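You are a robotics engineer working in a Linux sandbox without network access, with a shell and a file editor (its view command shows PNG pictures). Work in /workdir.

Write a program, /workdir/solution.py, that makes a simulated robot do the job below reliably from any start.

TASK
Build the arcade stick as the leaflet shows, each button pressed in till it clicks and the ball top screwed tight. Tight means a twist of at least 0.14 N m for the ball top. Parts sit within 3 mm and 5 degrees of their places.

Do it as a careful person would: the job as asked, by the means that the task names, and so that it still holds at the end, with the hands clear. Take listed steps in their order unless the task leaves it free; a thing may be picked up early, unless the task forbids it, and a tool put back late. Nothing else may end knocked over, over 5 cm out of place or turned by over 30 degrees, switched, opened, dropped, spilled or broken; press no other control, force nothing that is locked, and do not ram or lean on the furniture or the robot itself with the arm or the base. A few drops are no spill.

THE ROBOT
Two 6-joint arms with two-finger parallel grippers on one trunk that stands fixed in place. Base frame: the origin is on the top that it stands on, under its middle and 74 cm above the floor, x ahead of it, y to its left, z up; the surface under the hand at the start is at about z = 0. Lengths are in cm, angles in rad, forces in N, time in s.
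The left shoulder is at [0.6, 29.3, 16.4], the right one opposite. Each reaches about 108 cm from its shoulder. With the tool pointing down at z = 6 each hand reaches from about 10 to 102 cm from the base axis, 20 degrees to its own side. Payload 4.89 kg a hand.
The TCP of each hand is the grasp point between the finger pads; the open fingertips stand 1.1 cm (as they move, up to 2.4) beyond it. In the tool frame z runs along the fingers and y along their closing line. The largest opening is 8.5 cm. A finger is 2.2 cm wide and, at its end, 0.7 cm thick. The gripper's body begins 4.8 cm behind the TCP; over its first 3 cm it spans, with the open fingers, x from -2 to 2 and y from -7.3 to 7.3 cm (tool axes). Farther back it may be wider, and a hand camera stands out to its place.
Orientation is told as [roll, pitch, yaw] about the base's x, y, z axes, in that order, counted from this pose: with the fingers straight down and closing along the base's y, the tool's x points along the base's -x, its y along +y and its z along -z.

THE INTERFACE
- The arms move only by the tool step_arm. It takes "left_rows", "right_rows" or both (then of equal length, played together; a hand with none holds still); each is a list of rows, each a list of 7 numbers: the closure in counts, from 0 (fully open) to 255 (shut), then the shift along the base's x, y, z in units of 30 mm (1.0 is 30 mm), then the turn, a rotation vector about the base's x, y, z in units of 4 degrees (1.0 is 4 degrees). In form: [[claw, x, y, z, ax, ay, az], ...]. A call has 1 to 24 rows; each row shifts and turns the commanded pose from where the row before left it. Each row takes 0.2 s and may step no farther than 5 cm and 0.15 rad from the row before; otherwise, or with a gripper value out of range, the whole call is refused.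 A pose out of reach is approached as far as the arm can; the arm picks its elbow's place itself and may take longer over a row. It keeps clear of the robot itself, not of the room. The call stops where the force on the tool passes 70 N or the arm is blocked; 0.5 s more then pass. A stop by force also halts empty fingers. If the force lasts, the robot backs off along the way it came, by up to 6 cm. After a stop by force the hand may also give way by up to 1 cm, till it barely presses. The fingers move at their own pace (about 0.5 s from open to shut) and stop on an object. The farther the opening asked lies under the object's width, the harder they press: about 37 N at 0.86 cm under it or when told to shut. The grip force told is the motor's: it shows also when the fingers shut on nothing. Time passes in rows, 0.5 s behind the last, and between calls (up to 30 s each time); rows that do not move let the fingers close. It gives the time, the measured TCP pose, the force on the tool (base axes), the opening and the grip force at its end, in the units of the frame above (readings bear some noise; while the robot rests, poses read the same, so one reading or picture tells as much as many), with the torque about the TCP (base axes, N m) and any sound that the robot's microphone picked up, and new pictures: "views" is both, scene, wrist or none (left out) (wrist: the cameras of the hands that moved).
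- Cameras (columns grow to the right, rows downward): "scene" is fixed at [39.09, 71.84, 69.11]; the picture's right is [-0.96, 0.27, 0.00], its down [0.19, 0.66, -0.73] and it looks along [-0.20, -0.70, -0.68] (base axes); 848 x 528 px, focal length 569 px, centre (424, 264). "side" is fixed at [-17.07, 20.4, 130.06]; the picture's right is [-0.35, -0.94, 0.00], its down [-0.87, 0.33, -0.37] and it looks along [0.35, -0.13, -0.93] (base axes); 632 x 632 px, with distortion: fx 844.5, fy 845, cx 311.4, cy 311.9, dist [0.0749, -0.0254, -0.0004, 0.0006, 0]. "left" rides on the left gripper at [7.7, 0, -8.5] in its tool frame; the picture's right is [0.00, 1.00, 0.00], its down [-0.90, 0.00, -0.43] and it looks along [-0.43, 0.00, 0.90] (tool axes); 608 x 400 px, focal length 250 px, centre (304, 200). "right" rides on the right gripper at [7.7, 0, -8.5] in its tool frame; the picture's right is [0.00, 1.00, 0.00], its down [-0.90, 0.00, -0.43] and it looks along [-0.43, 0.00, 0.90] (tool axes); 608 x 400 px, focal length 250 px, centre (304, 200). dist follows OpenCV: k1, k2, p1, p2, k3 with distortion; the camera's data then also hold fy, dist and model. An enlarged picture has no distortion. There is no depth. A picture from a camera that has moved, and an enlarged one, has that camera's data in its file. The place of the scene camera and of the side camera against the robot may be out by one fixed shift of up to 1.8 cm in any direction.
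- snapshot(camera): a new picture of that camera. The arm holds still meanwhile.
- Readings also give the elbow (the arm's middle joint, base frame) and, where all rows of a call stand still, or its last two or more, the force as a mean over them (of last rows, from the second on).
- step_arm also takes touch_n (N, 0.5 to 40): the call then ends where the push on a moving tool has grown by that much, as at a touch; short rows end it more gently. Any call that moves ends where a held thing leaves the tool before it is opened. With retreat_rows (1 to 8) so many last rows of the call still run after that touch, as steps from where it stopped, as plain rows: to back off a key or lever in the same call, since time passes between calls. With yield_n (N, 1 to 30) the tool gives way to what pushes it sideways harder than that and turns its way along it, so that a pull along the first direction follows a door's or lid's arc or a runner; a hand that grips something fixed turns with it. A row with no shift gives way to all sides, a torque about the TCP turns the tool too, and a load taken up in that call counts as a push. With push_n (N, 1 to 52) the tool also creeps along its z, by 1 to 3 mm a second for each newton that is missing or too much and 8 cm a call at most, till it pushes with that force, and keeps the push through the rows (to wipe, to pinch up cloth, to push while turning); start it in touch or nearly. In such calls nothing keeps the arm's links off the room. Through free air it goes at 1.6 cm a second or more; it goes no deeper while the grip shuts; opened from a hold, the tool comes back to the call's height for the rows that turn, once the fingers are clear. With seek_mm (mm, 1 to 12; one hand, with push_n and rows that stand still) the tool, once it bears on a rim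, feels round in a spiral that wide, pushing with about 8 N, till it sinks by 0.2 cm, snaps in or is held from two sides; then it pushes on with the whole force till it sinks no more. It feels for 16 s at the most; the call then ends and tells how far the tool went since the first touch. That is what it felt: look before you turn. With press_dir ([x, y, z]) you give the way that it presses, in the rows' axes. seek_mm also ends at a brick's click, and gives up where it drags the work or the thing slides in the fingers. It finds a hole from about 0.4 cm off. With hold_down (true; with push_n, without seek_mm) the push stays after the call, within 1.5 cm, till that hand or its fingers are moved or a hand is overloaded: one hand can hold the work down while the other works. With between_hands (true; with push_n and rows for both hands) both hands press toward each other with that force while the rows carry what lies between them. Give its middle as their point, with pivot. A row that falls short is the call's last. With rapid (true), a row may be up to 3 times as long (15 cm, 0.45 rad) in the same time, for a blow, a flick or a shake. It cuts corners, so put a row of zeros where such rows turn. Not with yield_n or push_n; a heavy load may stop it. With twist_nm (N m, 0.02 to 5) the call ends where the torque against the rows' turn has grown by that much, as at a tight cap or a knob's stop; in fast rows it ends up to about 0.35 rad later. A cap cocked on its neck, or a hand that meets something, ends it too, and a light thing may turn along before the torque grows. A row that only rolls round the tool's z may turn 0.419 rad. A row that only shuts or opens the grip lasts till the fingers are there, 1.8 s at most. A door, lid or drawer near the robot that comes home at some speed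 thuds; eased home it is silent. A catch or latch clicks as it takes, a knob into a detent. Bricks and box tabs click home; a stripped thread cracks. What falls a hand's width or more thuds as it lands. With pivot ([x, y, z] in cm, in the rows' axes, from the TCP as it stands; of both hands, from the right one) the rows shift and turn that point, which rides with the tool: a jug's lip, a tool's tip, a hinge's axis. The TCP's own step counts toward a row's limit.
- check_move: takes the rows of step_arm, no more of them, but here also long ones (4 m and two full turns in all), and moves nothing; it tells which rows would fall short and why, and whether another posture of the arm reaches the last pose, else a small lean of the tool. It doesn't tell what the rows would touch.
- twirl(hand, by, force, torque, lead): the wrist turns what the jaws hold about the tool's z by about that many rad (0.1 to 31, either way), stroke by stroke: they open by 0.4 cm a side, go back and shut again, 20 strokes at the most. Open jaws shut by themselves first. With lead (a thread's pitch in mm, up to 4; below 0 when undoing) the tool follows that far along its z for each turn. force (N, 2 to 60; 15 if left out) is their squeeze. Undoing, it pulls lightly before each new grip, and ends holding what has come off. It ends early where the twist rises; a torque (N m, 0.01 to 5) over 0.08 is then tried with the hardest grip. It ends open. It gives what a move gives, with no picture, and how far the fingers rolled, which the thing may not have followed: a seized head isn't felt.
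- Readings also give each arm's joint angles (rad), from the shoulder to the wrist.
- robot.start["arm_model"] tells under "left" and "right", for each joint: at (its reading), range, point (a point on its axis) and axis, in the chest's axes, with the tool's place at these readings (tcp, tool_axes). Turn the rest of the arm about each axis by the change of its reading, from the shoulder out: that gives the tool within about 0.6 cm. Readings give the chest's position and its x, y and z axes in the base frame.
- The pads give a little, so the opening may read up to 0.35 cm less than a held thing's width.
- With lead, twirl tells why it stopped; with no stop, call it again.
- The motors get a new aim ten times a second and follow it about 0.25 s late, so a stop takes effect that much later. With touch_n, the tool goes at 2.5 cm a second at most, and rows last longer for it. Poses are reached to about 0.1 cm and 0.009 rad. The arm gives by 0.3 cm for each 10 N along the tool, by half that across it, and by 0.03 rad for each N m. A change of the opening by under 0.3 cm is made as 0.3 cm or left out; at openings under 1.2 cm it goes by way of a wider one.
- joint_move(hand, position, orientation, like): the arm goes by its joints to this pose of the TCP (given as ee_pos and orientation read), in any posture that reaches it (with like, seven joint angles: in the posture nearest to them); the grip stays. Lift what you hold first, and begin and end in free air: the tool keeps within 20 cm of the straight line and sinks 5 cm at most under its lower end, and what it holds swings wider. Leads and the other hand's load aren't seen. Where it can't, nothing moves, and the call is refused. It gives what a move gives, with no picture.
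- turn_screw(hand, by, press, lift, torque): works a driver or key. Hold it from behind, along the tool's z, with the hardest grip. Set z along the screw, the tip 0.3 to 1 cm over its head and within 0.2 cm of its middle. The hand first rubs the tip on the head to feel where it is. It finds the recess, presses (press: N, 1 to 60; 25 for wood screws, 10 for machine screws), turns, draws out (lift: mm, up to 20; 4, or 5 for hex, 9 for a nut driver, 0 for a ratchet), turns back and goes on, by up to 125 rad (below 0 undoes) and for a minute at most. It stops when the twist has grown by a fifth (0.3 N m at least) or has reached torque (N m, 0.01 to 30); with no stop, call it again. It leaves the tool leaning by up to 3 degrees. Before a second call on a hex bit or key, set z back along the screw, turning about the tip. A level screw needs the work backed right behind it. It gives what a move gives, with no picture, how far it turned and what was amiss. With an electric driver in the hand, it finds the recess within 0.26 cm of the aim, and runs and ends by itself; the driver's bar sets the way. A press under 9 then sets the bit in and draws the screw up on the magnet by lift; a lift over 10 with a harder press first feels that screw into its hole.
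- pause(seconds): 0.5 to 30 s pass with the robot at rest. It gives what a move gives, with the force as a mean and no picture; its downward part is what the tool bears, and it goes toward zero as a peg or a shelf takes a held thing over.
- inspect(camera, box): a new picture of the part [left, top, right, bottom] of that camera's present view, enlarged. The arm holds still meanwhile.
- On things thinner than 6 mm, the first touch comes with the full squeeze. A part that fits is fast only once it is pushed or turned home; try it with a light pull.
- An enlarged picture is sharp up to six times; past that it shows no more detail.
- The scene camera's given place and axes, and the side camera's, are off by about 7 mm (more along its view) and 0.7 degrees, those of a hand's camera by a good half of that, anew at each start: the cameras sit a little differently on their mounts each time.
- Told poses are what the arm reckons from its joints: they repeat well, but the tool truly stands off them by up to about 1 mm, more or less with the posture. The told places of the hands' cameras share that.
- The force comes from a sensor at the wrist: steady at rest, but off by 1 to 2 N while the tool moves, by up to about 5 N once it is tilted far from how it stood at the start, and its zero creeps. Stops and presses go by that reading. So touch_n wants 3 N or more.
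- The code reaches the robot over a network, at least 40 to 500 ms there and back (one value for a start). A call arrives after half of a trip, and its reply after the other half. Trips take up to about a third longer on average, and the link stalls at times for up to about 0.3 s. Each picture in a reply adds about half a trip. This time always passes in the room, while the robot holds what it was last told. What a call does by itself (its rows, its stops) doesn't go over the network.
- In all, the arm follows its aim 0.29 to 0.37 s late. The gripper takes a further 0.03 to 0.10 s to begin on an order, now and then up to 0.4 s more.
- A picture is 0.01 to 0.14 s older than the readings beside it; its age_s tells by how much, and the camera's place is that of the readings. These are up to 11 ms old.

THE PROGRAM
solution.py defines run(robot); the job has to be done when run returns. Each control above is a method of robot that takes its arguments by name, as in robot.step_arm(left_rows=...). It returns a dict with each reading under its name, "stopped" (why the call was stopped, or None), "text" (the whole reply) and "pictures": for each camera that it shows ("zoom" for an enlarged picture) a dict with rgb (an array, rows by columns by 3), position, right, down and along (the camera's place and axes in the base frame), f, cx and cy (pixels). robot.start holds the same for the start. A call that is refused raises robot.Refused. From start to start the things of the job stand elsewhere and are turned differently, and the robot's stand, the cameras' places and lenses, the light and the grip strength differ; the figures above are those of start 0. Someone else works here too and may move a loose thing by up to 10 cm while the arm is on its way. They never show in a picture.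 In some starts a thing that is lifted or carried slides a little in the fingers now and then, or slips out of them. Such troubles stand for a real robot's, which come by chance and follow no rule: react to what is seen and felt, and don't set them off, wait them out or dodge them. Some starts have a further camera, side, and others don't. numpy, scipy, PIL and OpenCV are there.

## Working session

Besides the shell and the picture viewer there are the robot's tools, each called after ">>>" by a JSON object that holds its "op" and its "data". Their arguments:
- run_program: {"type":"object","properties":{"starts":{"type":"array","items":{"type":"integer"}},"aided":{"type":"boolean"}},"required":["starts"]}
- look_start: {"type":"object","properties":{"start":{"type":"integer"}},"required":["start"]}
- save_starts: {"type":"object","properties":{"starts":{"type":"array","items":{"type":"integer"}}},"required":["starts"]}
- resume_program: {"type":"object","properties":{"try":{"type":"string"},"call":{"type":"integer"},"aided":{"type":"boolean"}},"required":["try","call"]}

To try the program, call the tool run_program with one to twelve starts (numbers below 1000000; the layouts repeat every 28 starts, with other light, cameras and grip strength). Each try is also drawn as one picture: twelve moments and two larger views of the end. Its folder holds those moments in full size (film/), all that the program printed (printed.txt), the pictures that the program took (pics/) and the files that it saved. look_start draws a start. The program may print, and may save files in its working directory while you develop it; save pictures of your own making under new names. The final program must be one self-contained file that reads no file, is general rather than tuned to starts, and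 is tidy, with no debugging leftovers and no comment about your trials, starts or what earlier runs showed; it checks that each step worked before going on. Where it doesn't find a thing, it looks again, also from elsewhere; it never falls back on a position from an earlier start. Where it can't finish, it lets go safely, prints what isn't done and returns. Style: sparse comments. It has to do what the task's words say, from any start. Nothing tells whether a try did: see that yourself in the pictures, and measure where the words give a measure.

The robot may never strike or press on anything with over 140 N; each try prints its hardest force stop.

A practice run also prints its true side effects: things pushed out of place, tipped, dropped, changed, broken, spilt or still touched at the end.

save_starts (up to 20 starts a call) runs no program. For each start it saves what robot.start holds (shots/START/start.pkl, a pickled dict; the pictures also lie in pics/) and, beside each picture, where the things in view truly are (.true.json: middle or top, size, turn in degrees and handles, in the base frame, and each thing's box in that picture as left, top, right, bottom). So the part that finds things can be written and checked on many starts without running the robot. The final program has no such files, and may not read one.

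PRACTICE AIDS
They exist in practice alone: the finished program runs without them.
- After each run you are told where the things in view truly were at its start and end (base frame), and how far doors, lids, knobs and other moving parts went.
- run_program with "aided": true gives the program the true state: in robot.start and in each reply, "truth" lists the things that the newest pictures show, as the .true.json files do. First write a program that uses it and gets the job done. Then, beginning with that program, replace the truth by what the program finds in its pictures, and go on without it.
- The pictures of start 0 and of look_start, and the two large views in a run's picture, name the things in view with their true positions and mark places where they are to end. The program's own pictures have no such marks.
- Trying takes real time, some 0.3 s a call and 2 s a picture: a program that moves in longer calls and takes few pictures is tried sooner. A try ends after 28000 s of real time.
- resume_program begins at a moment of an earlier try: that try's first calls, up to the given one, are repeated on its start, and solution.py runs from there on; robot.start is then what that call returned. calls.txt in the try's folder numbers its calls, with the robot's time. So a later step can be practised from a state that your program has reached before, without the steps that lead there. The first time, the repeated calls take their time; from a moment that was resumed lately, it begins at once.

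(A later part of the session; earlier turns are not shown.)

```bash
cd /workdir && wc -l dev/v1.py dev/v2.py dev/c1.py && cat dev/mk.sh && sed -n 1,420p dev/c1.py
```

```text
  440 dev/v1.py
  206 dev/v2.py
  721 dev/c1.py
 1367 total
cd /workdir; cat dev/v1.py dev/v2.py dev/c1.py > dev/clean.py
if [ "$1" = clean ]; then cp dev/clean.py solution.py; else cat dev/clean.py dev/dbg.py $1 > solution.py; fi
python3 -m py_compile solution.py; date


# ---------------------------------------------------------------- the hands

class Setback(Exception):
    """A step did not work out."""


class Lost(Setback):
    """A part could not be found or reached."""


class Slip(Setback):
    """The held part fell out of the fingers."""

    def __init__(self, part):
        super().__init__("the %s slipped out of the fingers" % part.name)
        self.part = part


class Hand:
    def __init__(self, robot, side):
        self.robot, self.side = robot, side
        self.sign = 1 if side == "left" else -1
        self.base = np.array(robot.start["arm_model"][side]["point"][0][:2], float)
        self.mount, self.calibrated = np.zeros(6), False
        self.claw, self.heard = 0, ""
        self.load = None    # the part between the fingers
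        self.held = None    # its pose in the tool's frame
        self.span = 0.0     # its width between the fingers
        self.note(robot.start)
        self.resync()
        first = View(robot.start["pictures"][side], self.mount, None, self.opening)
        self.lens, self.f, self.size = self.tool.relative(first.told), first.f, np.array(first.rgb.shape[1::-1])

    def note(self, reply):
        self.position = np.array(reply[self.side + "_ee_pos"], float)
        self.measured_lean = Rotation.from_euler("xyz", reply[self.side + "_orientation"]).as_matrix()
        self.opening = float(reply[self.side + "_width"])
        self.twist = float(reply[self.side + "_torque"][2])
        self.heard += " ".join(text for text in reply["text"].splitlines() if text.startswith("heard"))
        return reply["stopped"]

    def resync(self):
        self.aim, self.lean = self.position, self.measured_lean

    @property
    def tool(self):
        return Pose(self.position, self.measured_lean @ TOOL_DOWN)

    @property
    def carried(self):
        return self.tool.times(self.held)

    def bearing(self, point):
        """The way in which the arm stretches to have its wrist over a point."""
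        x, y = point[:2] - self.base
        return np.arctan2(y, x) + self.sign * np.arcsin(min(1.0, 13.4 / np.hypot(x, y)))

    def wrist(self, tcp, lean):
        """The middles of the wrist's joints with the tool at that pose."""
        outer = tcp + 24.2 * lean[:, 2]
        across = yawed(self.bearing(outer))[:, 1]
        inner = outer - 10 * unit(np.cross(across, lean[:, 2]))
        return np.array([outer, inner, inner + 12.7 * self.sign * across])

    def angles(self, pose):
        """Roll, pitch and yaw, the yaw counted so that the wrist stays within its range."""
        roll, pitch, yaw = Rotation.from_matrix(pose.axes).as_euler("xyz")
        middle = self.bearing(pose.origin)
        return np.array([roll, pitch, middle + wrapped(yaw - middle)])

    def rows(self, start, end, stride, swing=0.14):
        first, last, shift = self.angles(start), self.angles(end), end.origin - start.origin
        count = int(max(np.linalg.norm(shift) / stride, np.abs(last - first).sum() / swing)) + 1
        leans = Rotation.from_euler("xyz", np.linspace(first, last, count + 1))
        spins = (leans[1:] * leans[:-1].inv()).as_rotvec() / np.radians(4)
        return [[self.claw] + (shift / count / 3).tolist() + spin.tolist() for spin in spins]

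    def reaches(self, tcp, lean):
        """Whether the arm can come down to a pose from above, with something to spare."""
        ends = [at(tcp, max(SAFE_Z, tcp[2])), tcp]
        targets = [end + shift for end in ends for shift in ([0.6, 0.6, 0], [-0.6, 0.6, 0], [0, -0.8, 0], [0, 0, 0])]
        poses = [Pose(self.aim, self.lean)] + [Pose(target, lean) for target in targets]
        approach, *legs = [self.rows(*leg, 100, 1.0) for leg in zip(poses, poses[1:])]
        if any(len(leg) > 1 for leg in legs):   # the wrist would have to unwind on the way down
            return False
        return "fall short" not in self.robot.check_move(**{self.side + "_rows": sum(legs, approach)})["text"]

    def play(self, rows, **options):
        """Plays rows; tells why they stopped, or None."""
        for first in range(0, len(rows), 24):
            stopped = self.note(self.robot.step_arm(**{self.side + "_rows": rows[first:first + 24]}, **options))
            if self.load and self.opening < self.span - 0.7:
                part, self.load = self.load, None
                self.resync()
                raise Slip(part)
            if stopped:
                return stopped
        return None

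    def stay(self, count=1, **options):
        return self.play([[self.claw, 0, 0, 0, 0, 0, 0]] * count, **options)

    def move(self, target, lean=None, stride=4.0, **options):
        """Goes straight to a pose; tells whether it got there."""
        target, lean = np.asarray(target, float), self.lean if lean is None else lean
        stopped = self.play(self.rows(Pose(self.aim, self.lean), Pose(target, lean), stride), **options)
        miss = self.position - target
        askew = Rotation.from_matrix(self.measured_lean @ lean.T).magnitude()
        self.aim = self.position if stopped or np.linalg.norm(miss) > 0.25 else target + 0.6 * miss
        self.lean = self.measured_lean if askew > 0.015 else lean
        return not stopped and np.linalg.norm(miss) < 0.6 and askew < 0.05

    def go(self, target, lean=None):
        if not (self.move(target, lean) or self.move(target, lean, 2.0)):
            raise Setback("the %s arm was held up on its way" % self.side)

    def lower(self, target, force=5.0, stride=0.5):
        """Goes slowly, up to a touch; tells whether it got there."""
        return self.move(target, stride=stride, touch_n=force)

    def rise(self, z):
        if self.aim[2] < z - 0.1:
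            self.move(at(self.aim, z), stride=2.0)

    def set_opening(self, opening):
        self.claw = int(round(np.clip((8.5 - opening) * 30.2, 0, 255)))

    def grip(self, opening):
        self.set_opening(opening)
        self.stay()

    def release(self):
        self.load = None
        self.grip(self.opening + 0.8)

    def bring(self, foot, lean=None):
        """Where the TCP goes to bring the foot of the held part to a point."""
        return foot - (self.tool.axes if lean is None else lean @ TOOL_DOWN) @ self.held.origin

    def look(self, points=None, margin=1.0):
        """A new picture: all of the view, or enlarged to show the points with a margin around them."""
        if points is None:
            picture = self.robot.snapshot(camera=self.side)["pictures"][self.side]
        else:
            camera = self.tool.times(self.lens).times(Pose(self.mount[:3], turn(self.mount[3:])))
            local = camera.into(np.reshape(points, (-1, 3)))
            depth = np.maximum(local[:, 2:], 3.0)
            low, high = (self.size / 2 + self.f * (local[:, :2] + m) / depth for m in (-margin, margin))
            low, high = low.min(0), high.max(0)
            span = self.size * np.clip(((high - low) / self.size).max(), 1 / 6, 0.95)
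            corner = np.clip((low + high - span) / 2, 0, self.size - span)
            box = np.round([*corner, *(corner + span)]).astype(int).tolist()
            picture = self.robot.inspect(camera=self.side, box=box)["pictures"]["zoom"]
        view = View(picture, self.mount, self.tool, self.opening)
        view.covers = [(self.load.shape, self.carried)] if self.load else []
        return view

    def look_at(self, shape, pose, margin):
        return self.look(pose.out([0 * UP, shape.height * UP]), shape.width / 2 + margin)

    def view_from(self, point, z, yaw=0.0, slant=0.2):
        """Brings the camera over a point as far as the arm can, with the hand at that height."""
        lean = yawed(yaw)
        target = at(point, z) + lean @ [7.7 - slant * (z + 8.5 - point[2]), 0, 0]
        target[0] = np.clip(target[0], 17.0, 37.0)
        away = target[:2] - self.base
        target[:2] = self.base + unit(away) * np.clip(np.linalg.norm(away), 25, 82)
        self.rise(min(z, SAFE_Z))
        self.move(target, lean)

    def park(self):
        self.rise(20)
        self.go([30, np.clip(self.aim[1], -20, 20), max(self.aim[2], 32)], np.eye(3))
        self.go([24, 25 * self.sign, 55])
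        self.go([11, 25 * self.sign, 62])

    def unpark(self):
        if self.aim[2] > 45:
            self.go([24, 22 * self.sign, 55])
            self.go([30, 15 * self.sign, 36])


# ---------------------------------------------------------------- the job

class Builder:
    def __init__(self, robot):
        self.robot = robot
        self.hands = [Hand(robot, "right"), Hand(robot, "left")]
        self.hand = None
        self.case = None
        self.done = []
        self.places = {}        # where the loose parts were last seen
        self.balked = []        # where and in which lean the hand met something beside the present part
        self.tumbled = set()    # the parts that may have rolled over

    def other(self, hand):
        return self.hands[hand is self.hands[0]]

    def use(self, hand):
        if hand is not self.hand:
            self.other(hand).park()
            self.hand = hand
            hand.unpark()
        if not hand.calibrated:
            self.calibrate()

    def seat(self, part, z=None):
        return standing(self.case.out(at(part.place, 0)), part.seat if z is None else z)

    # ---- the case

    def find_case(self):
        hand = self.hand
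        first = self.case.origin if self.case else np.array([25.0, 0.0, PANEL_Z])
        for shift, yaw in ((0, 0.0), (-14, 0.5), (14, -0.5), (0, 1.2), (0, -1.2)):
            hand.view_from(first + [0, shift, 0], 26, yaw)
            view = hand.look()
            fit = search_case(view, self.done)
            if fit.quality > 0.42 and fit.count > 150:
                self.case = Pose(view.on_plane(view.project(fit.pose.origin), PANEL_Z), yawed(fit.pose.yaw))
                return view, fit
        raise Setback("the case was not found")

    def calibrate(self):
        """Works out how the camera really sits on the hand, from the panel seen from several sides."""
        hand = self.hand
        hand.set_opening(8.5)
        for _ in range(3):
            hand.mount = np.zeros(6)
            shots = [self.find_case()]
            for shift, z, yaw in ((5, 19, 0.0), (0, 14, -1.4), (-4, 13, 0.0), (0, 14, 1.4)):
                hand.mount, self.case, error = adjust_mount(shots, hand.mount, self.case)
                hand.view_from(self.case.out([1.0, 0.5, 0]) + [0, shift, 0], z, yaw)
                view = hand.look(self.case.out([[9, 3, 0], [9, -3, 0], [0, 6.5, 0], [0, -4, 0], [-8, 0, 0]]))
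                fit = fit_case(view, self.case, self.done, [1, 1, 1, 0.02, 0.02, 0.03], 1.3)
                if fit.quality < 0.45:
                    break
                shots.append((view, fit))
            else:
                hand.mount, self.case, error = adjust_mount(shots[1:], hand.mount, self.case)
                if error < 0.04:
                    hand.calibrated = True
                    return
        raise Setback("the %s camera could not be calibrated" % hand.side)

    def follow_case(self, view):
        """Updates the case's pose from a close picture; tells whether it was found near its last place."""
        for search in (0.0, 1.0):
            fit = fit_case(view, self.case, self.done, [0.5, 0.5, 0.02, 0, 0, 0.01 + 0.04 * search], search)
            if fit.quality > 0.55 and fit.count > 60:
                self.case = Pose(at(fit.pose.origin, PANEL_Z), fit.pose.axes)
                return True
        return False

    def floor(self, point):
        return PANEL_Z if (np.abs(self.case.into(point)[:2]) < CASE_HALF).all() else TRAY_Z

    def room(self, points, part):
        """How far the points keep from the case, the other parts and the leaflet."""
        gaps = [np.maximum((np.abs(self.case.into(points)[:, :2]) - CASE_HALF).max(1), points[:, 2] - PANEL_Z),
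                LEAFLET_X + 0.7 * points[:, 2] - points[:, 0]]
        posts = [(self.case.out(at(SHAFT, 0)), 0.65, SHAFT_TOP)]
        for other, pose in [*self.places.items(), *((done, self.seat(done)) for done in self.done)]:
            if other is not part:
                middle, shape = pose.out(middle_of(other.shape)), other.shape
                posts.append((middle, shape.width / 2 + np.sin(pose.tilt), middle[2] + shape.height / 2))
        for middle, radius, top in posts:
            gaps.append(np.maximum(np.linalg.norm(points[:, :2] - middle[:2], axis=1) - radius, points[:, 2] - top))
        return float(np.min(gaps))

    def choose(self, part, options, opening, wanted):
        """Of the options (cost, TCP, lean, ...), a cheap one with the wanted room that the arm reaches."""
        points = hand_points(opening)
        rated = []
        for cost, tcp, lean, *rest in options:
            wrist = self.hand.wrist(tcp, lean)
            room = min(wanted, self.room(Pose(tcp, lean @ TOOL_DOWN).out(points), part),
                       self.room(wrist, part) - 8, wrist[:, 2].min() - 15)
            if room > -0.6:
                rated.append((cost - room - 3 * min(room, 0), tcp, lean, *rest))
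        rated.sort(key=lambda option: option[0])
        return next((option[1:] for option in rated[:100] if self.hand.reaches(*option[1:3])), None)

    # ---- finding a part

    def resembles(self, view, part, fit):
        """Whether what was fitted has the part's colour and, if that is red, is not the other red part."""
        if not has_colour(view, part, fit.pose):
            return False
        if part.hue != 2:
            return True
        middle = fit.pose.out(middle_of(part.shape))
        rival = fit_standing(view, BALL if part.shape is LARGE else LARGE, middle, self.floor(middle))
        return rival.quality < fit.quality - 0.1 * (part.shape is BALL)

    def scan(self, parts):
        """Notes those of the parts that stand in view."""
        view, zooms = self.hand.look(), []
        for part in parts:
            for _, middle in spot(view, part, self.case, TRAY_Z)[:2]:
                if not any(np.linalg.norm(middle - centre) <= 4 for centre, _ in zooms):
                    zooms.append((middle, self.hand.look(middle, 7.0)))
                zoom = min(zooms, key=lambda entry: np.linalg.norm(middle - entry[0]))[1]
                fit = fit_standing(zoom, part.shape, middle, TRAY_Z)
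                if fit.quality > least_quality(part) and self.resembles(zoom, part, fit):
                    self.places[part] = fit.pose
                    break

    def survey(self):
        for shift in (-22, 24):
            self.hand.view_from(np.array([26.0, self.case.origin[1] + shift, 2.0]), 22)
            self.scan([part for part in PARTS if part not in self.places])

    def examine(self, part, pose):
        """Looks from all round at a part that may have fallen over."""
        hand, shape = self.hand, part.shape
        middle = pose.out(middle_of(shape))
        floor, views = self.floor(middle), []
        hand.set_opening(8.5)
        for yaw in np.array([-1.4, 0.0, 1.4, 2.8]) * -hand.sign:
            hand.view_from(middle, 13, yaw, 1.0 if shape is BALL else 0.6)
            views.append(hand.look(middle, shape.width / 2 + 1.8))
        leads = [pose] + [fit_fallen(view, shape, middle, floor).pose for view in views if shape is not BALL]
        fit = max((fit_all_round(views, shape, lead, floor) for lead in leads), key=lambda f: f.quality)
        if sum(has_colour(view, part, fit.pose) for view in views) < 2 or not can_rest(shape, fit.pose):
            return Fit(pose)
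        middle, axis = fit.pose.out(middle_of(shape)), fit.pose.axes[:, 2]
        if shape is BALL:
            holes = [(view, find_hole(view, middle)) for view in views]
            facing = [(hole @ unit(view.eye - middle), hole) for view, hole in holes if hole is not None]
            axis = -max(facing, key=lambda entry: entry[0])[1] if facing else UP
        elif shape in (SLEEVE, WASHER) and axis[2] - 0.3 * axis[0] < 0:
            axis = -axis
        return Fit(pointing(shape, middle, axis, UPRIGHT), fit.quality)

    def search(self, part, hint):
        """Looks for the part from where the hand is; gives the best fit."""
        view, leads = self.hand.look(), []
        spots = [entry for floor in (TRAY_Z, PANEL_Z) for entry in spot(view, part, self.case, floor)]
        spots.sort(key=lambda entry: (0 if hint is None else 0.05 * np.linalg.norm(entry[1] - hint)) - entry[0])
        middles = [middle for _, middle in spots[:5]]
        for middle in [hint] + middles if hint is not None and hint[2] > PANEL_Z else middles:
            zoom, floor = self.hand.look(middle, 3.0), PANEL_Z if middle[2] > PANEL_Z else TRAY_Z
            fit = fit_standing(zoom, part.shape, middle, floor)
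            if fit.quality < 0.72 and part.shape is not BALL:
                fallen = fit_fallen(zoom, part.shape, middle, floor)
                fit = fallen if fallen.quality > fit.quality + 0.05 and fallen.pose.tilt > 0.2 else fit
            if fit.quality > least_quality(part) - 0.12 and self.resembles(zoom, part, fit):
                if fit.pose.tilt < UPRIGHT and fit.quality > least_quality(part) and part not in self.tumbled:
                    return Fit(fit.pose, 1.0)
                leads.append(fit)
        best = Fit(None)
        for lead in sorted(leads, key=lambda fit: -fit.quality)[:2]:
            if best.quality < sure_quality(part):
                best = max(best, self.examine(part, lead.pose), key=lambda fit: fit.quality)
        return best

    def searches(self, part, last):
        """Searches where the part was last seen, then all over the bench."""
        hand = self.hand
        if last:
            hand.view_from(last.origin, 16)
            yield self.search(part, last.out(middle_of(part.shape)))
        hand.set_opening(8.5)
        self.find_case()
        points = [np.array([x, self.case.origin[1] + y, 2.0]) for x, y in
                  ((26, 0), (26, 22), (26, -22), (14, 12), (14, -12), (26, 40), (26, -40))]
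        points.sort(key=lambda point: np.linalg.norm(point - last.origin) if last else 0)
        for point, yaw in [(p, 0.0) for p in points] + [(p, yaw) for p in points[:3] for yaw in (1.4, -1.4)]:
            hand.view_from(point, 20, yaw)
            yield self.search(part, None)

    def locate(self, part):
        last, best = self.places.pop(part, None), Fit(None)
        for fit in self.searches(part, last):
            best = max(best, fit, key=lambda f: f.quality)
            if best.quality > sure_quality(part):
                break
        if best.quality < least_quality(part) - 0.05:
            raise Lost("the %s was not found" % part.name)
        pose = best.pose
        if part.shape is BALL and part in self.tumbled and last and pose.tilt < UPRIGHT:
            pose = rolled(last, pose.out(middle_of(BALL)))
        self.places[part] = pose
        if self.floor(pose.origin) < PANEL_Z and (not last or np.linalg.norm(pose.origin - last.origin) > 1):
            self.hand.view_from(pose.origin, 16)
            self.scan([other for other in PARTS if other not in self.done and other is not part])
        return pose

    def find_at_seat(self, part):
        """The part's pose, if a picture from where the hand is shows it upright in or over its place."""
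        view = self.hand.look_at(part.shape, self.seat(part), 1.5)
        for z in (part.seat, part.seat + 0.75):
            fit = fit_part(view, part.shape, self.seat(part, z), [0.3, 0.3, 0.08, 0, 0, 0], 0.4, floor=PANEL_Z)
            off = np.linalg.norm((fit.pose.origin - self.seat(part).origin)[:2])
            if fit.quality > least_quality(part) and off < 0.4 and has_colour(view, part, fit.pose):
                return fit.pose
        return None

    # ---- taking a part

    def leans(self, shape, pose):
        """Leans of the hand in which to take a part, with their costs; the best let the hand turn it upright."""
        if pose.tilt < UPRIGHT:
            return [(0.15 * abs(yaw) + 2 * pitch, leaning(yaw, pitch))
                    for yaw in np.arange(-2.2, 3.9, 0.2) * -self.hand.sign for pitch in (0.0, 0.2, 0.35, 0.6, 0.9)]
        sine = np.sin(pose.tilt)
        count = 16 if shape in (BALL, WASHER) or sine < 0.35 else 4 if sine > 0.95 else 2
        leans = []
        for yaw in pose.heading + np.arange(count) * 2 * np.pi / count:
            for pitch in (pitch for pitch in PITCHES if pitch < 1):
                axes = leaning(yaw, pitch).T @ pose.axes
                left = min(Pose(pose.origin, leaning(0, end) @ axes).tilt + 0.2 * abs(end) for end in PITCHES)
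                leans.append(((3.0 if shape is WASHER else 0.6) * left + 0.3 * abs(pitch), leaning(yaw, pitch)))
        return leans

    def pinches(self, part, pose):
        """Where the part can be pinched, as (cost, lean, point, width)."""
```

```bash
cd /workdir && sed -n 420,900p dev/c1.py
```

```text
        """Where the part can be pinched, as (cost, lean, point, width)."""
        shape, axis, middle = part.shape, pose.axes[:, 2], pose.out(middle_of(part.shape))
        for cost, lean in self.leans(shape, pose):
            along = abs(lean[:, 1] @ axis)
            if shape is BALL:
                yield cost, lean, middle, shape.width
            elif along > 0.7:
                yield cost, lean, middle, shape.height
            else:
                yield cost, lean, pose.out(shape.pinch * UP) - along * shape.width / 2 * UP, shape.width
                if part in BUTTONS and abs(lean[:, 2] @ axis) < 0.2:
                    yield cost + 0.6, lean, pose.out(0.7 * UP), 2 * shape.drums[0][0]

    def grips(self, part, pose):
        """Ways to take the part, as (cost, TCP, lean, width, whether the fingertips come down on the floor)."""
        shape, middle = part.shape, pose.out(middle_of(part.shape))
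        floor, underside = self.floor(middle), middle[2] - rest_height(shape, pose.tilt)
        floor = underside if abs(underside - floor) < 0.7 else floor
        options = []
        for cost, lean, point, width in self.pinches(part, pose):
            sine, cosine, height = abs(lean[2, 0]), lean[2, 2], point[2] - floor
            if PAD_BACK * cosine > height + 0.1:
                continue
            # Near the floor the pinch moves to the pads' low corner.
            lack = max(0.0, shape.bite * cosine + FINGER_HALF * sine - height)
            aside = min(1.0, lack / max(sine, 1e-6))
            bite = shape.bite - (lack - aside * sine) / cosine
            tcp = point + lean @ [aside * np.sign(lean[2, 0]), 0, tip_reach(width) - bite]
            cost += sum(0.8 * (lean[:, 1] @ other[:, 1]) ** 4 / (1 + 0.5 * np.sum((tcp - place)[:2] ** 2))
                        for place, other in self.balked)
            options.append((cost, tcp, lean, width, lack > 0))
        return options

    def grasp(self, part, pose):
        """Shuts the fingers on the part where it lies."""
        shape = part.shape
        for hand in (self.hand, self.other(self.hand)):
            if np.linalg.norm(pose.origin[:2] - hand.base) < 96:
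                self.use(hand)
                choice = self.choose(part, self.grips(part, pose), shape.width + 0.9, 0.6)
                if choice:
                    break
        else:
            raise Lost("the %s is out of reach" % part.name)
        tcp, lean, width, grounded = choice
        hand.set_opening(width + 0.9)
        hand.rise(SAFE_Z)
        self.balked.append((tcp, lean))
        hand.go(at(tcp, SAFE_Z), lean)
        hand.go(at(tcp, max(tcp[2] + 3.5, 8.8)))
        if pose.tilt < UPRIGHT and not grounded:
            view = hand.look_at(shape, pose, 0.9)
            fit = fit_part(view, shape, pose, [0.5, 0.5, 0.3, 0, 0, 0], 0.8, floor=hiding(self.floor(pose.origin)))
            if fit.quality < least_quality(part):
                raise Setback("the %s is not where it was" % part.name)
            pose = self.places[part] = fit.pose
            tcp = min(self.grips(part, pose), key=lambda option: np.abs(option[2] - lean).sum())[1]
            hand.go(at(tcp, hand.aim[2] - 0.6))
        hand.lower(tcp - 0.4 * grounded * UP)
        if hand.position[2] > tcp[2] + (0.9 if pose.tilt > UPRIGHT or grounded else 0.3):
            raise Setback("the fingers met something beside the %s" % part.name)
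        hand.grip(width - 1.1)
        if abs(hand.opening - width) > 0.5:
            hand.release()
            raise Setback("the grip missed the %s" % part.name)
        hand.load, hand.held, hand.span = part, hand.tool.relative(pose), hand.opening
        hand.held.origin[1] -= hand.held.out(middle_of(shape))[1]
        self.balked.clear()

    def set_down(self):
        """Puts the held part on a bare patch of the panel, as upright as the hand can turn it."""
        hand, part = self.hand, self.hand.load
        hand.rise(SAFE_Z)
        options = []
        for yaw in np.arange(-2.1, 4.1, 0.35) * -hand.sign:
            for pitch in PITCHES:
                lean = leaning(yaw, pitch)
                pose = Pose(np.zeros(3), lean @ TOOL_DOWN).times(hand.held)
                for patch in PATCHES:
                    middle = self.case.out(at(patch, rest_height(part.shape, pose.tilt)))
                    cost = pose.tilt + 0.05 * abs(yaw) + sum(np.allclose(lean, other) for _, other in self.balked)
                    options.append((cost, middle - pose.out(middle_of(part.shape)), lean))
        choice = self.choose(part, options, hand.span + 0.8, 0.3)
        if choice is None:
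            raise Setback("there is no place to set down the %s" % part.name)
        tcp, lean = choice
        self.balked.append((tcp, lean))
        hand.go(at(tcp, SAFE_Z), lean)
        hand.go(tcp + 2.0 * UP)
        hand.lower(tcp - 0.8 * UP, 5.0, 0.1)
        if hand.position[2] > tcp[2] + 1.2:
            raise Setback("the hand met something while setting down the %s" % part.name)
        self.places[part] = hand.carried
        self.tumbled.add(part)
        self.balked.clear()
        hand.release()
        hand.rise(SAFE_Z)

    # ---- fitting a part

    def check_hold(self):
        """Measures how the part sits between the fingers."""
        hand, part = self.hand, self.hand.load
        view = hand.look_at(part.shape, hand.carried, 0.7)
        slack = [0.4, 0.1, 0.4, 0.02, 0.1, 0.0]
        fits = [fit_part(view, part.shape, hand.carried, slack, search, hand.tool.axes) for search in (0.0, 0.9)]
        fit = max(fits, key=lambda f: f.quality)
        if fit.quality > least_quality(part):
            hand.held = hand.tool.relative(fit.pose)

    def placings(self, part):
        """Ways to hold the part upright in or on its place, as (cost, TCP, lean)."""
        hand, axis = self.hand, TOOL_DOWN @ self.hand.held.axes[:, 2]
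        tilt = np.arccos(min(1.0, axis[2]))
        righting = turn(unit(np.cross(axis, UP)) * tilt * (tilt > 0.045))
        if part in BUTTONS:
            depths = {4.4: 0.0, 4.6: 0.3, 4.8: 0.6}
        else:
            depths = {5.6: 0.0, 6.4: 0.3, 7.2: 0.6, 7.9: 0.9} if part.shape is not BALL else {7.6: 0.0}
        options = []
        for yaw in np.arange(-2.1, 4.1, 0.35) * -hand.sign:
            lean = yawed(yaw) @ righting
            options += [(cost + 0.1 * abs(yaw), hand.bring(self.seat(part, z).origin, lean), lean)
                        for z, cost in depths.items()]
        return options

    def line_up(self, part):
        """Brings the held part just over its place; gives the height that its foot is to go down to."""
        hand = self.hand
        mouth = PANEL_Z if part in BUTTONS else SHAFT_TOP
        for _ in range(4):
            choice = self.choose(part, self.placings(part), part.shape.width + 0.8, 0.05)
            if choice is None:
                raise Setback("the place of the %s is out of reach" % part.name)
            tcp, lean = choice
            depth = Pose(tcp, lean @ TOOL_DOWN).out(hand.held.origin)[2]
            aside = self.seat(part, CARRY_Z).origin + at(1.5 * unit(lean[:2, 0]), 0)
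            hand.rise(max(hand.bring(aside)[2], hand.bring(aside, lean)[2]))
            hand.go(hand.bring(aside, lean), lean)
            if part in BUTTONS and not hand.lower(hand.bring(at(aside, 7.7))):
                hand.rise(hand.aim[2] + 2)
            self.check_hold()
            if not self.follow_case(hand.look(self.seat(part, PANEL_Z).origin, 4.2)):
                self.find_case()
            elif hand.carried.tilt < 0.06:
                hand.go(hand.bring(self.seat(part, max(mouth + 0.6, 6.6)).origin))
                hand.go(hand.bring(self.seat(part, mouth + 0.35).origin))
                return depth
        raise Setback("the %s could not be lined up" % part.name)

    def slide_on(self, part):
        """Lowers the held part into or onto its place."""
        hand = self.hand
        for attempt in range(3):
            depth = self.line_up(part)
            enough = 8.5 if part.shape is BALL else max(depth + 0.15, 4.7 if part in BUTTONS else 7.0)
            hand.lower(hand.bring(self.seat(part, depth).origin), 5.0 if part.shape is BALL else 8.0, 0.15)
            if hand.carried.origin[2] > enough and attempt > 0:
                hand.stay(2, push_n=8, seek_mm=3, press_dir=[0, 0, -1])
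                hand.resync()
            if hand.carried.origin[2] <= enough:
                return
        if part.shape is BALL and part in self.tumbled:
            # Its hole is somewhere on the underside: it is set down turned, to bring the hole into view.
            hand.held = posed(BALL, hand.held.out(middle_of(BALL)), leaning(0, np.pi / 2))
        raise Setback("the %s would not go into place" % part.name)

    def press(self, part):
        hand = self.hand
        home = self.seat(part).out((part.shape.height + tip_reach(0)) * UP)
        if Pose(hand.aim, hand.lean).tilt > 0.05 or np.linalg.norm((hand.aim - home)[:2]) > 1:
            hand.rise(SAFE_Z)
            choice = self.choose(part, [(abs(yaw), home, yawed(yaw)) for yaw in np.arange(-2, 2.1, 0.5)], 0, 0)
            hand.go(at(home, SAFE_Z), choice[1] if choice else np.eye(3))
        hand.rise(home[2] + 2.2)
        hand.grip(0)
        hand.go(home + 2.0 * UP)
        for force in (20, 30, 40):
            hand.lower(home - 1.5 * UP, force, 0.2)
            if "snap" in hand.heard:
                return

    def screw(self):
        """Turns the ball down its thread, then measures the twist that it bears."""
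        hand = self.hand
        hand.load = None
        for _ in range(4):
            stopped = hand.note(self.robot.twirl(hand=hand.side, by=31, force=15, torque=0.3, lead=1.0))
            hand.resync()
            if stopped:
                break
        hand.grip(0)
        for _ in range(6):
            hand.move(hand.aim, yawed(-0.07) @ hand.lean)
            twist = hand.twist
            if twist > 0.25:
                break
        hand.release()
        if twist <= 0.25:
            raise Setback("the ball top did not come tight")

    def fetch(self, part):
        """Takes the part, upright; one that has fallen over is first stood up on the panel."""
        for _ in range(5):
            pose = self.locate(part)
            self.grasp(part, pose)
            hand = self.hand
            hand.rise(hand.aim[2] + CARRY_Z - min(pose.origin[2], pose.out(part.shape.height * UP)[2]))
            across, along, down = hand.held.axes[:, 2]
            upright = down < 0 and abs(along) < 0.05 and abs(across) < (0.05 if part.shape is BALL else 0.45)
            if upright or part.shape is WASHER:
                return
            self.set_down()
        raise Setback("the %s could not be stood up" % part.name)

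    def make_room(self, part):
        """Puts a loose part that lies right beside this one on the panel."""
        middles = {other: pose.out(middle_of(other.shape))[:2] for other, pose in self.places.items()}
        for other in middles if part in middles else ():
            gap = np.linalg.norm(middles[other] - middles[part]) - (other.shape.width + part.shape.width) / 2
            if other is not part and other.shape is not WASHER and gap < 1.2:
                self.fetch(other)
                return self.set_down()

    def fit(self, part, failures):
        pose = None
        if self.hand.load:
            self.set_down()
        elif failures:
            self.hand.set_opening(8.5)
            self.find_case()
            self.hand.view_from(self.seat(part, PANEL_Z).origin, SAFE_Z)
            pose = self.find_at_seat(part)
        if pose is None:
            if failures > 2:
                self.make_room(part)
            self.fetch(part)
            self.slide_on(part)
        elif part.shape is BALL:
            self.grasp(part, pose)
        hand = self.hand
        if part.shape is BALL:
            self.screw()
        elif hand.load:
            hand.release()
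        if part in BUTTONS:
            self.press(part)
        hand.rise(SAFE_Z)
        pose = self.find_at_seat(part)
        if pose is None or abs(pose.origin[2] - part.seat) > 0.3:
            self.places[part] = self.seat(part, PANEL_Z)
            raise Setback("the %s does not sit in its place" % part.name)

    def complete(self, part):
        self.balked.clear()
        for hand in self.hands:
            hand.heard = ""
        failures = 0
        while failures < 12:
            try:
                self.fit(part, failures)
            except (Setback, self.robot.Refused) as setback:
                print(setback)
                failures += 3 if isinstance(setback, Lost) else 1
                if isinstance(setback, Slip):
                    self.places[setback.part] = standing(self.hand.position, self.floor(self.hand.position))
                    self.tumbled.add(setback.part)
            else:
                self.done.append(part)
                self.places.pop(part, None)
                return
        raise Setback("gave up on the %s" % part.name)

    def build(self):
        self.use(self.hands[0])
        self.survey()
        for part in PARTS:
            self.complete(part)

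    def clear(self):
        """Lets go of what is still held and takes the hand away."""
        hand = self.hand
        if hand and hand.load:
            try:
                self.set_down()
            except Setback:
                if hand.load:
                    hand.lower(at(hand.aim, 2.0))
                    hand.release()
        if hand:
            hand.rise(25)


def run(robot):
    builder = Builder(robot)
    for step in (builder.build, builder.clear):
        try:
            step()
        except (Setback, robot.Refused) as trouble:
            print(trouble)
    missing = [part.name for part in PARTS if part not in builder.done]
    print("not done: " + ", ".join(missing) if missing else "all parts are fitted and the ball top is tight")
```

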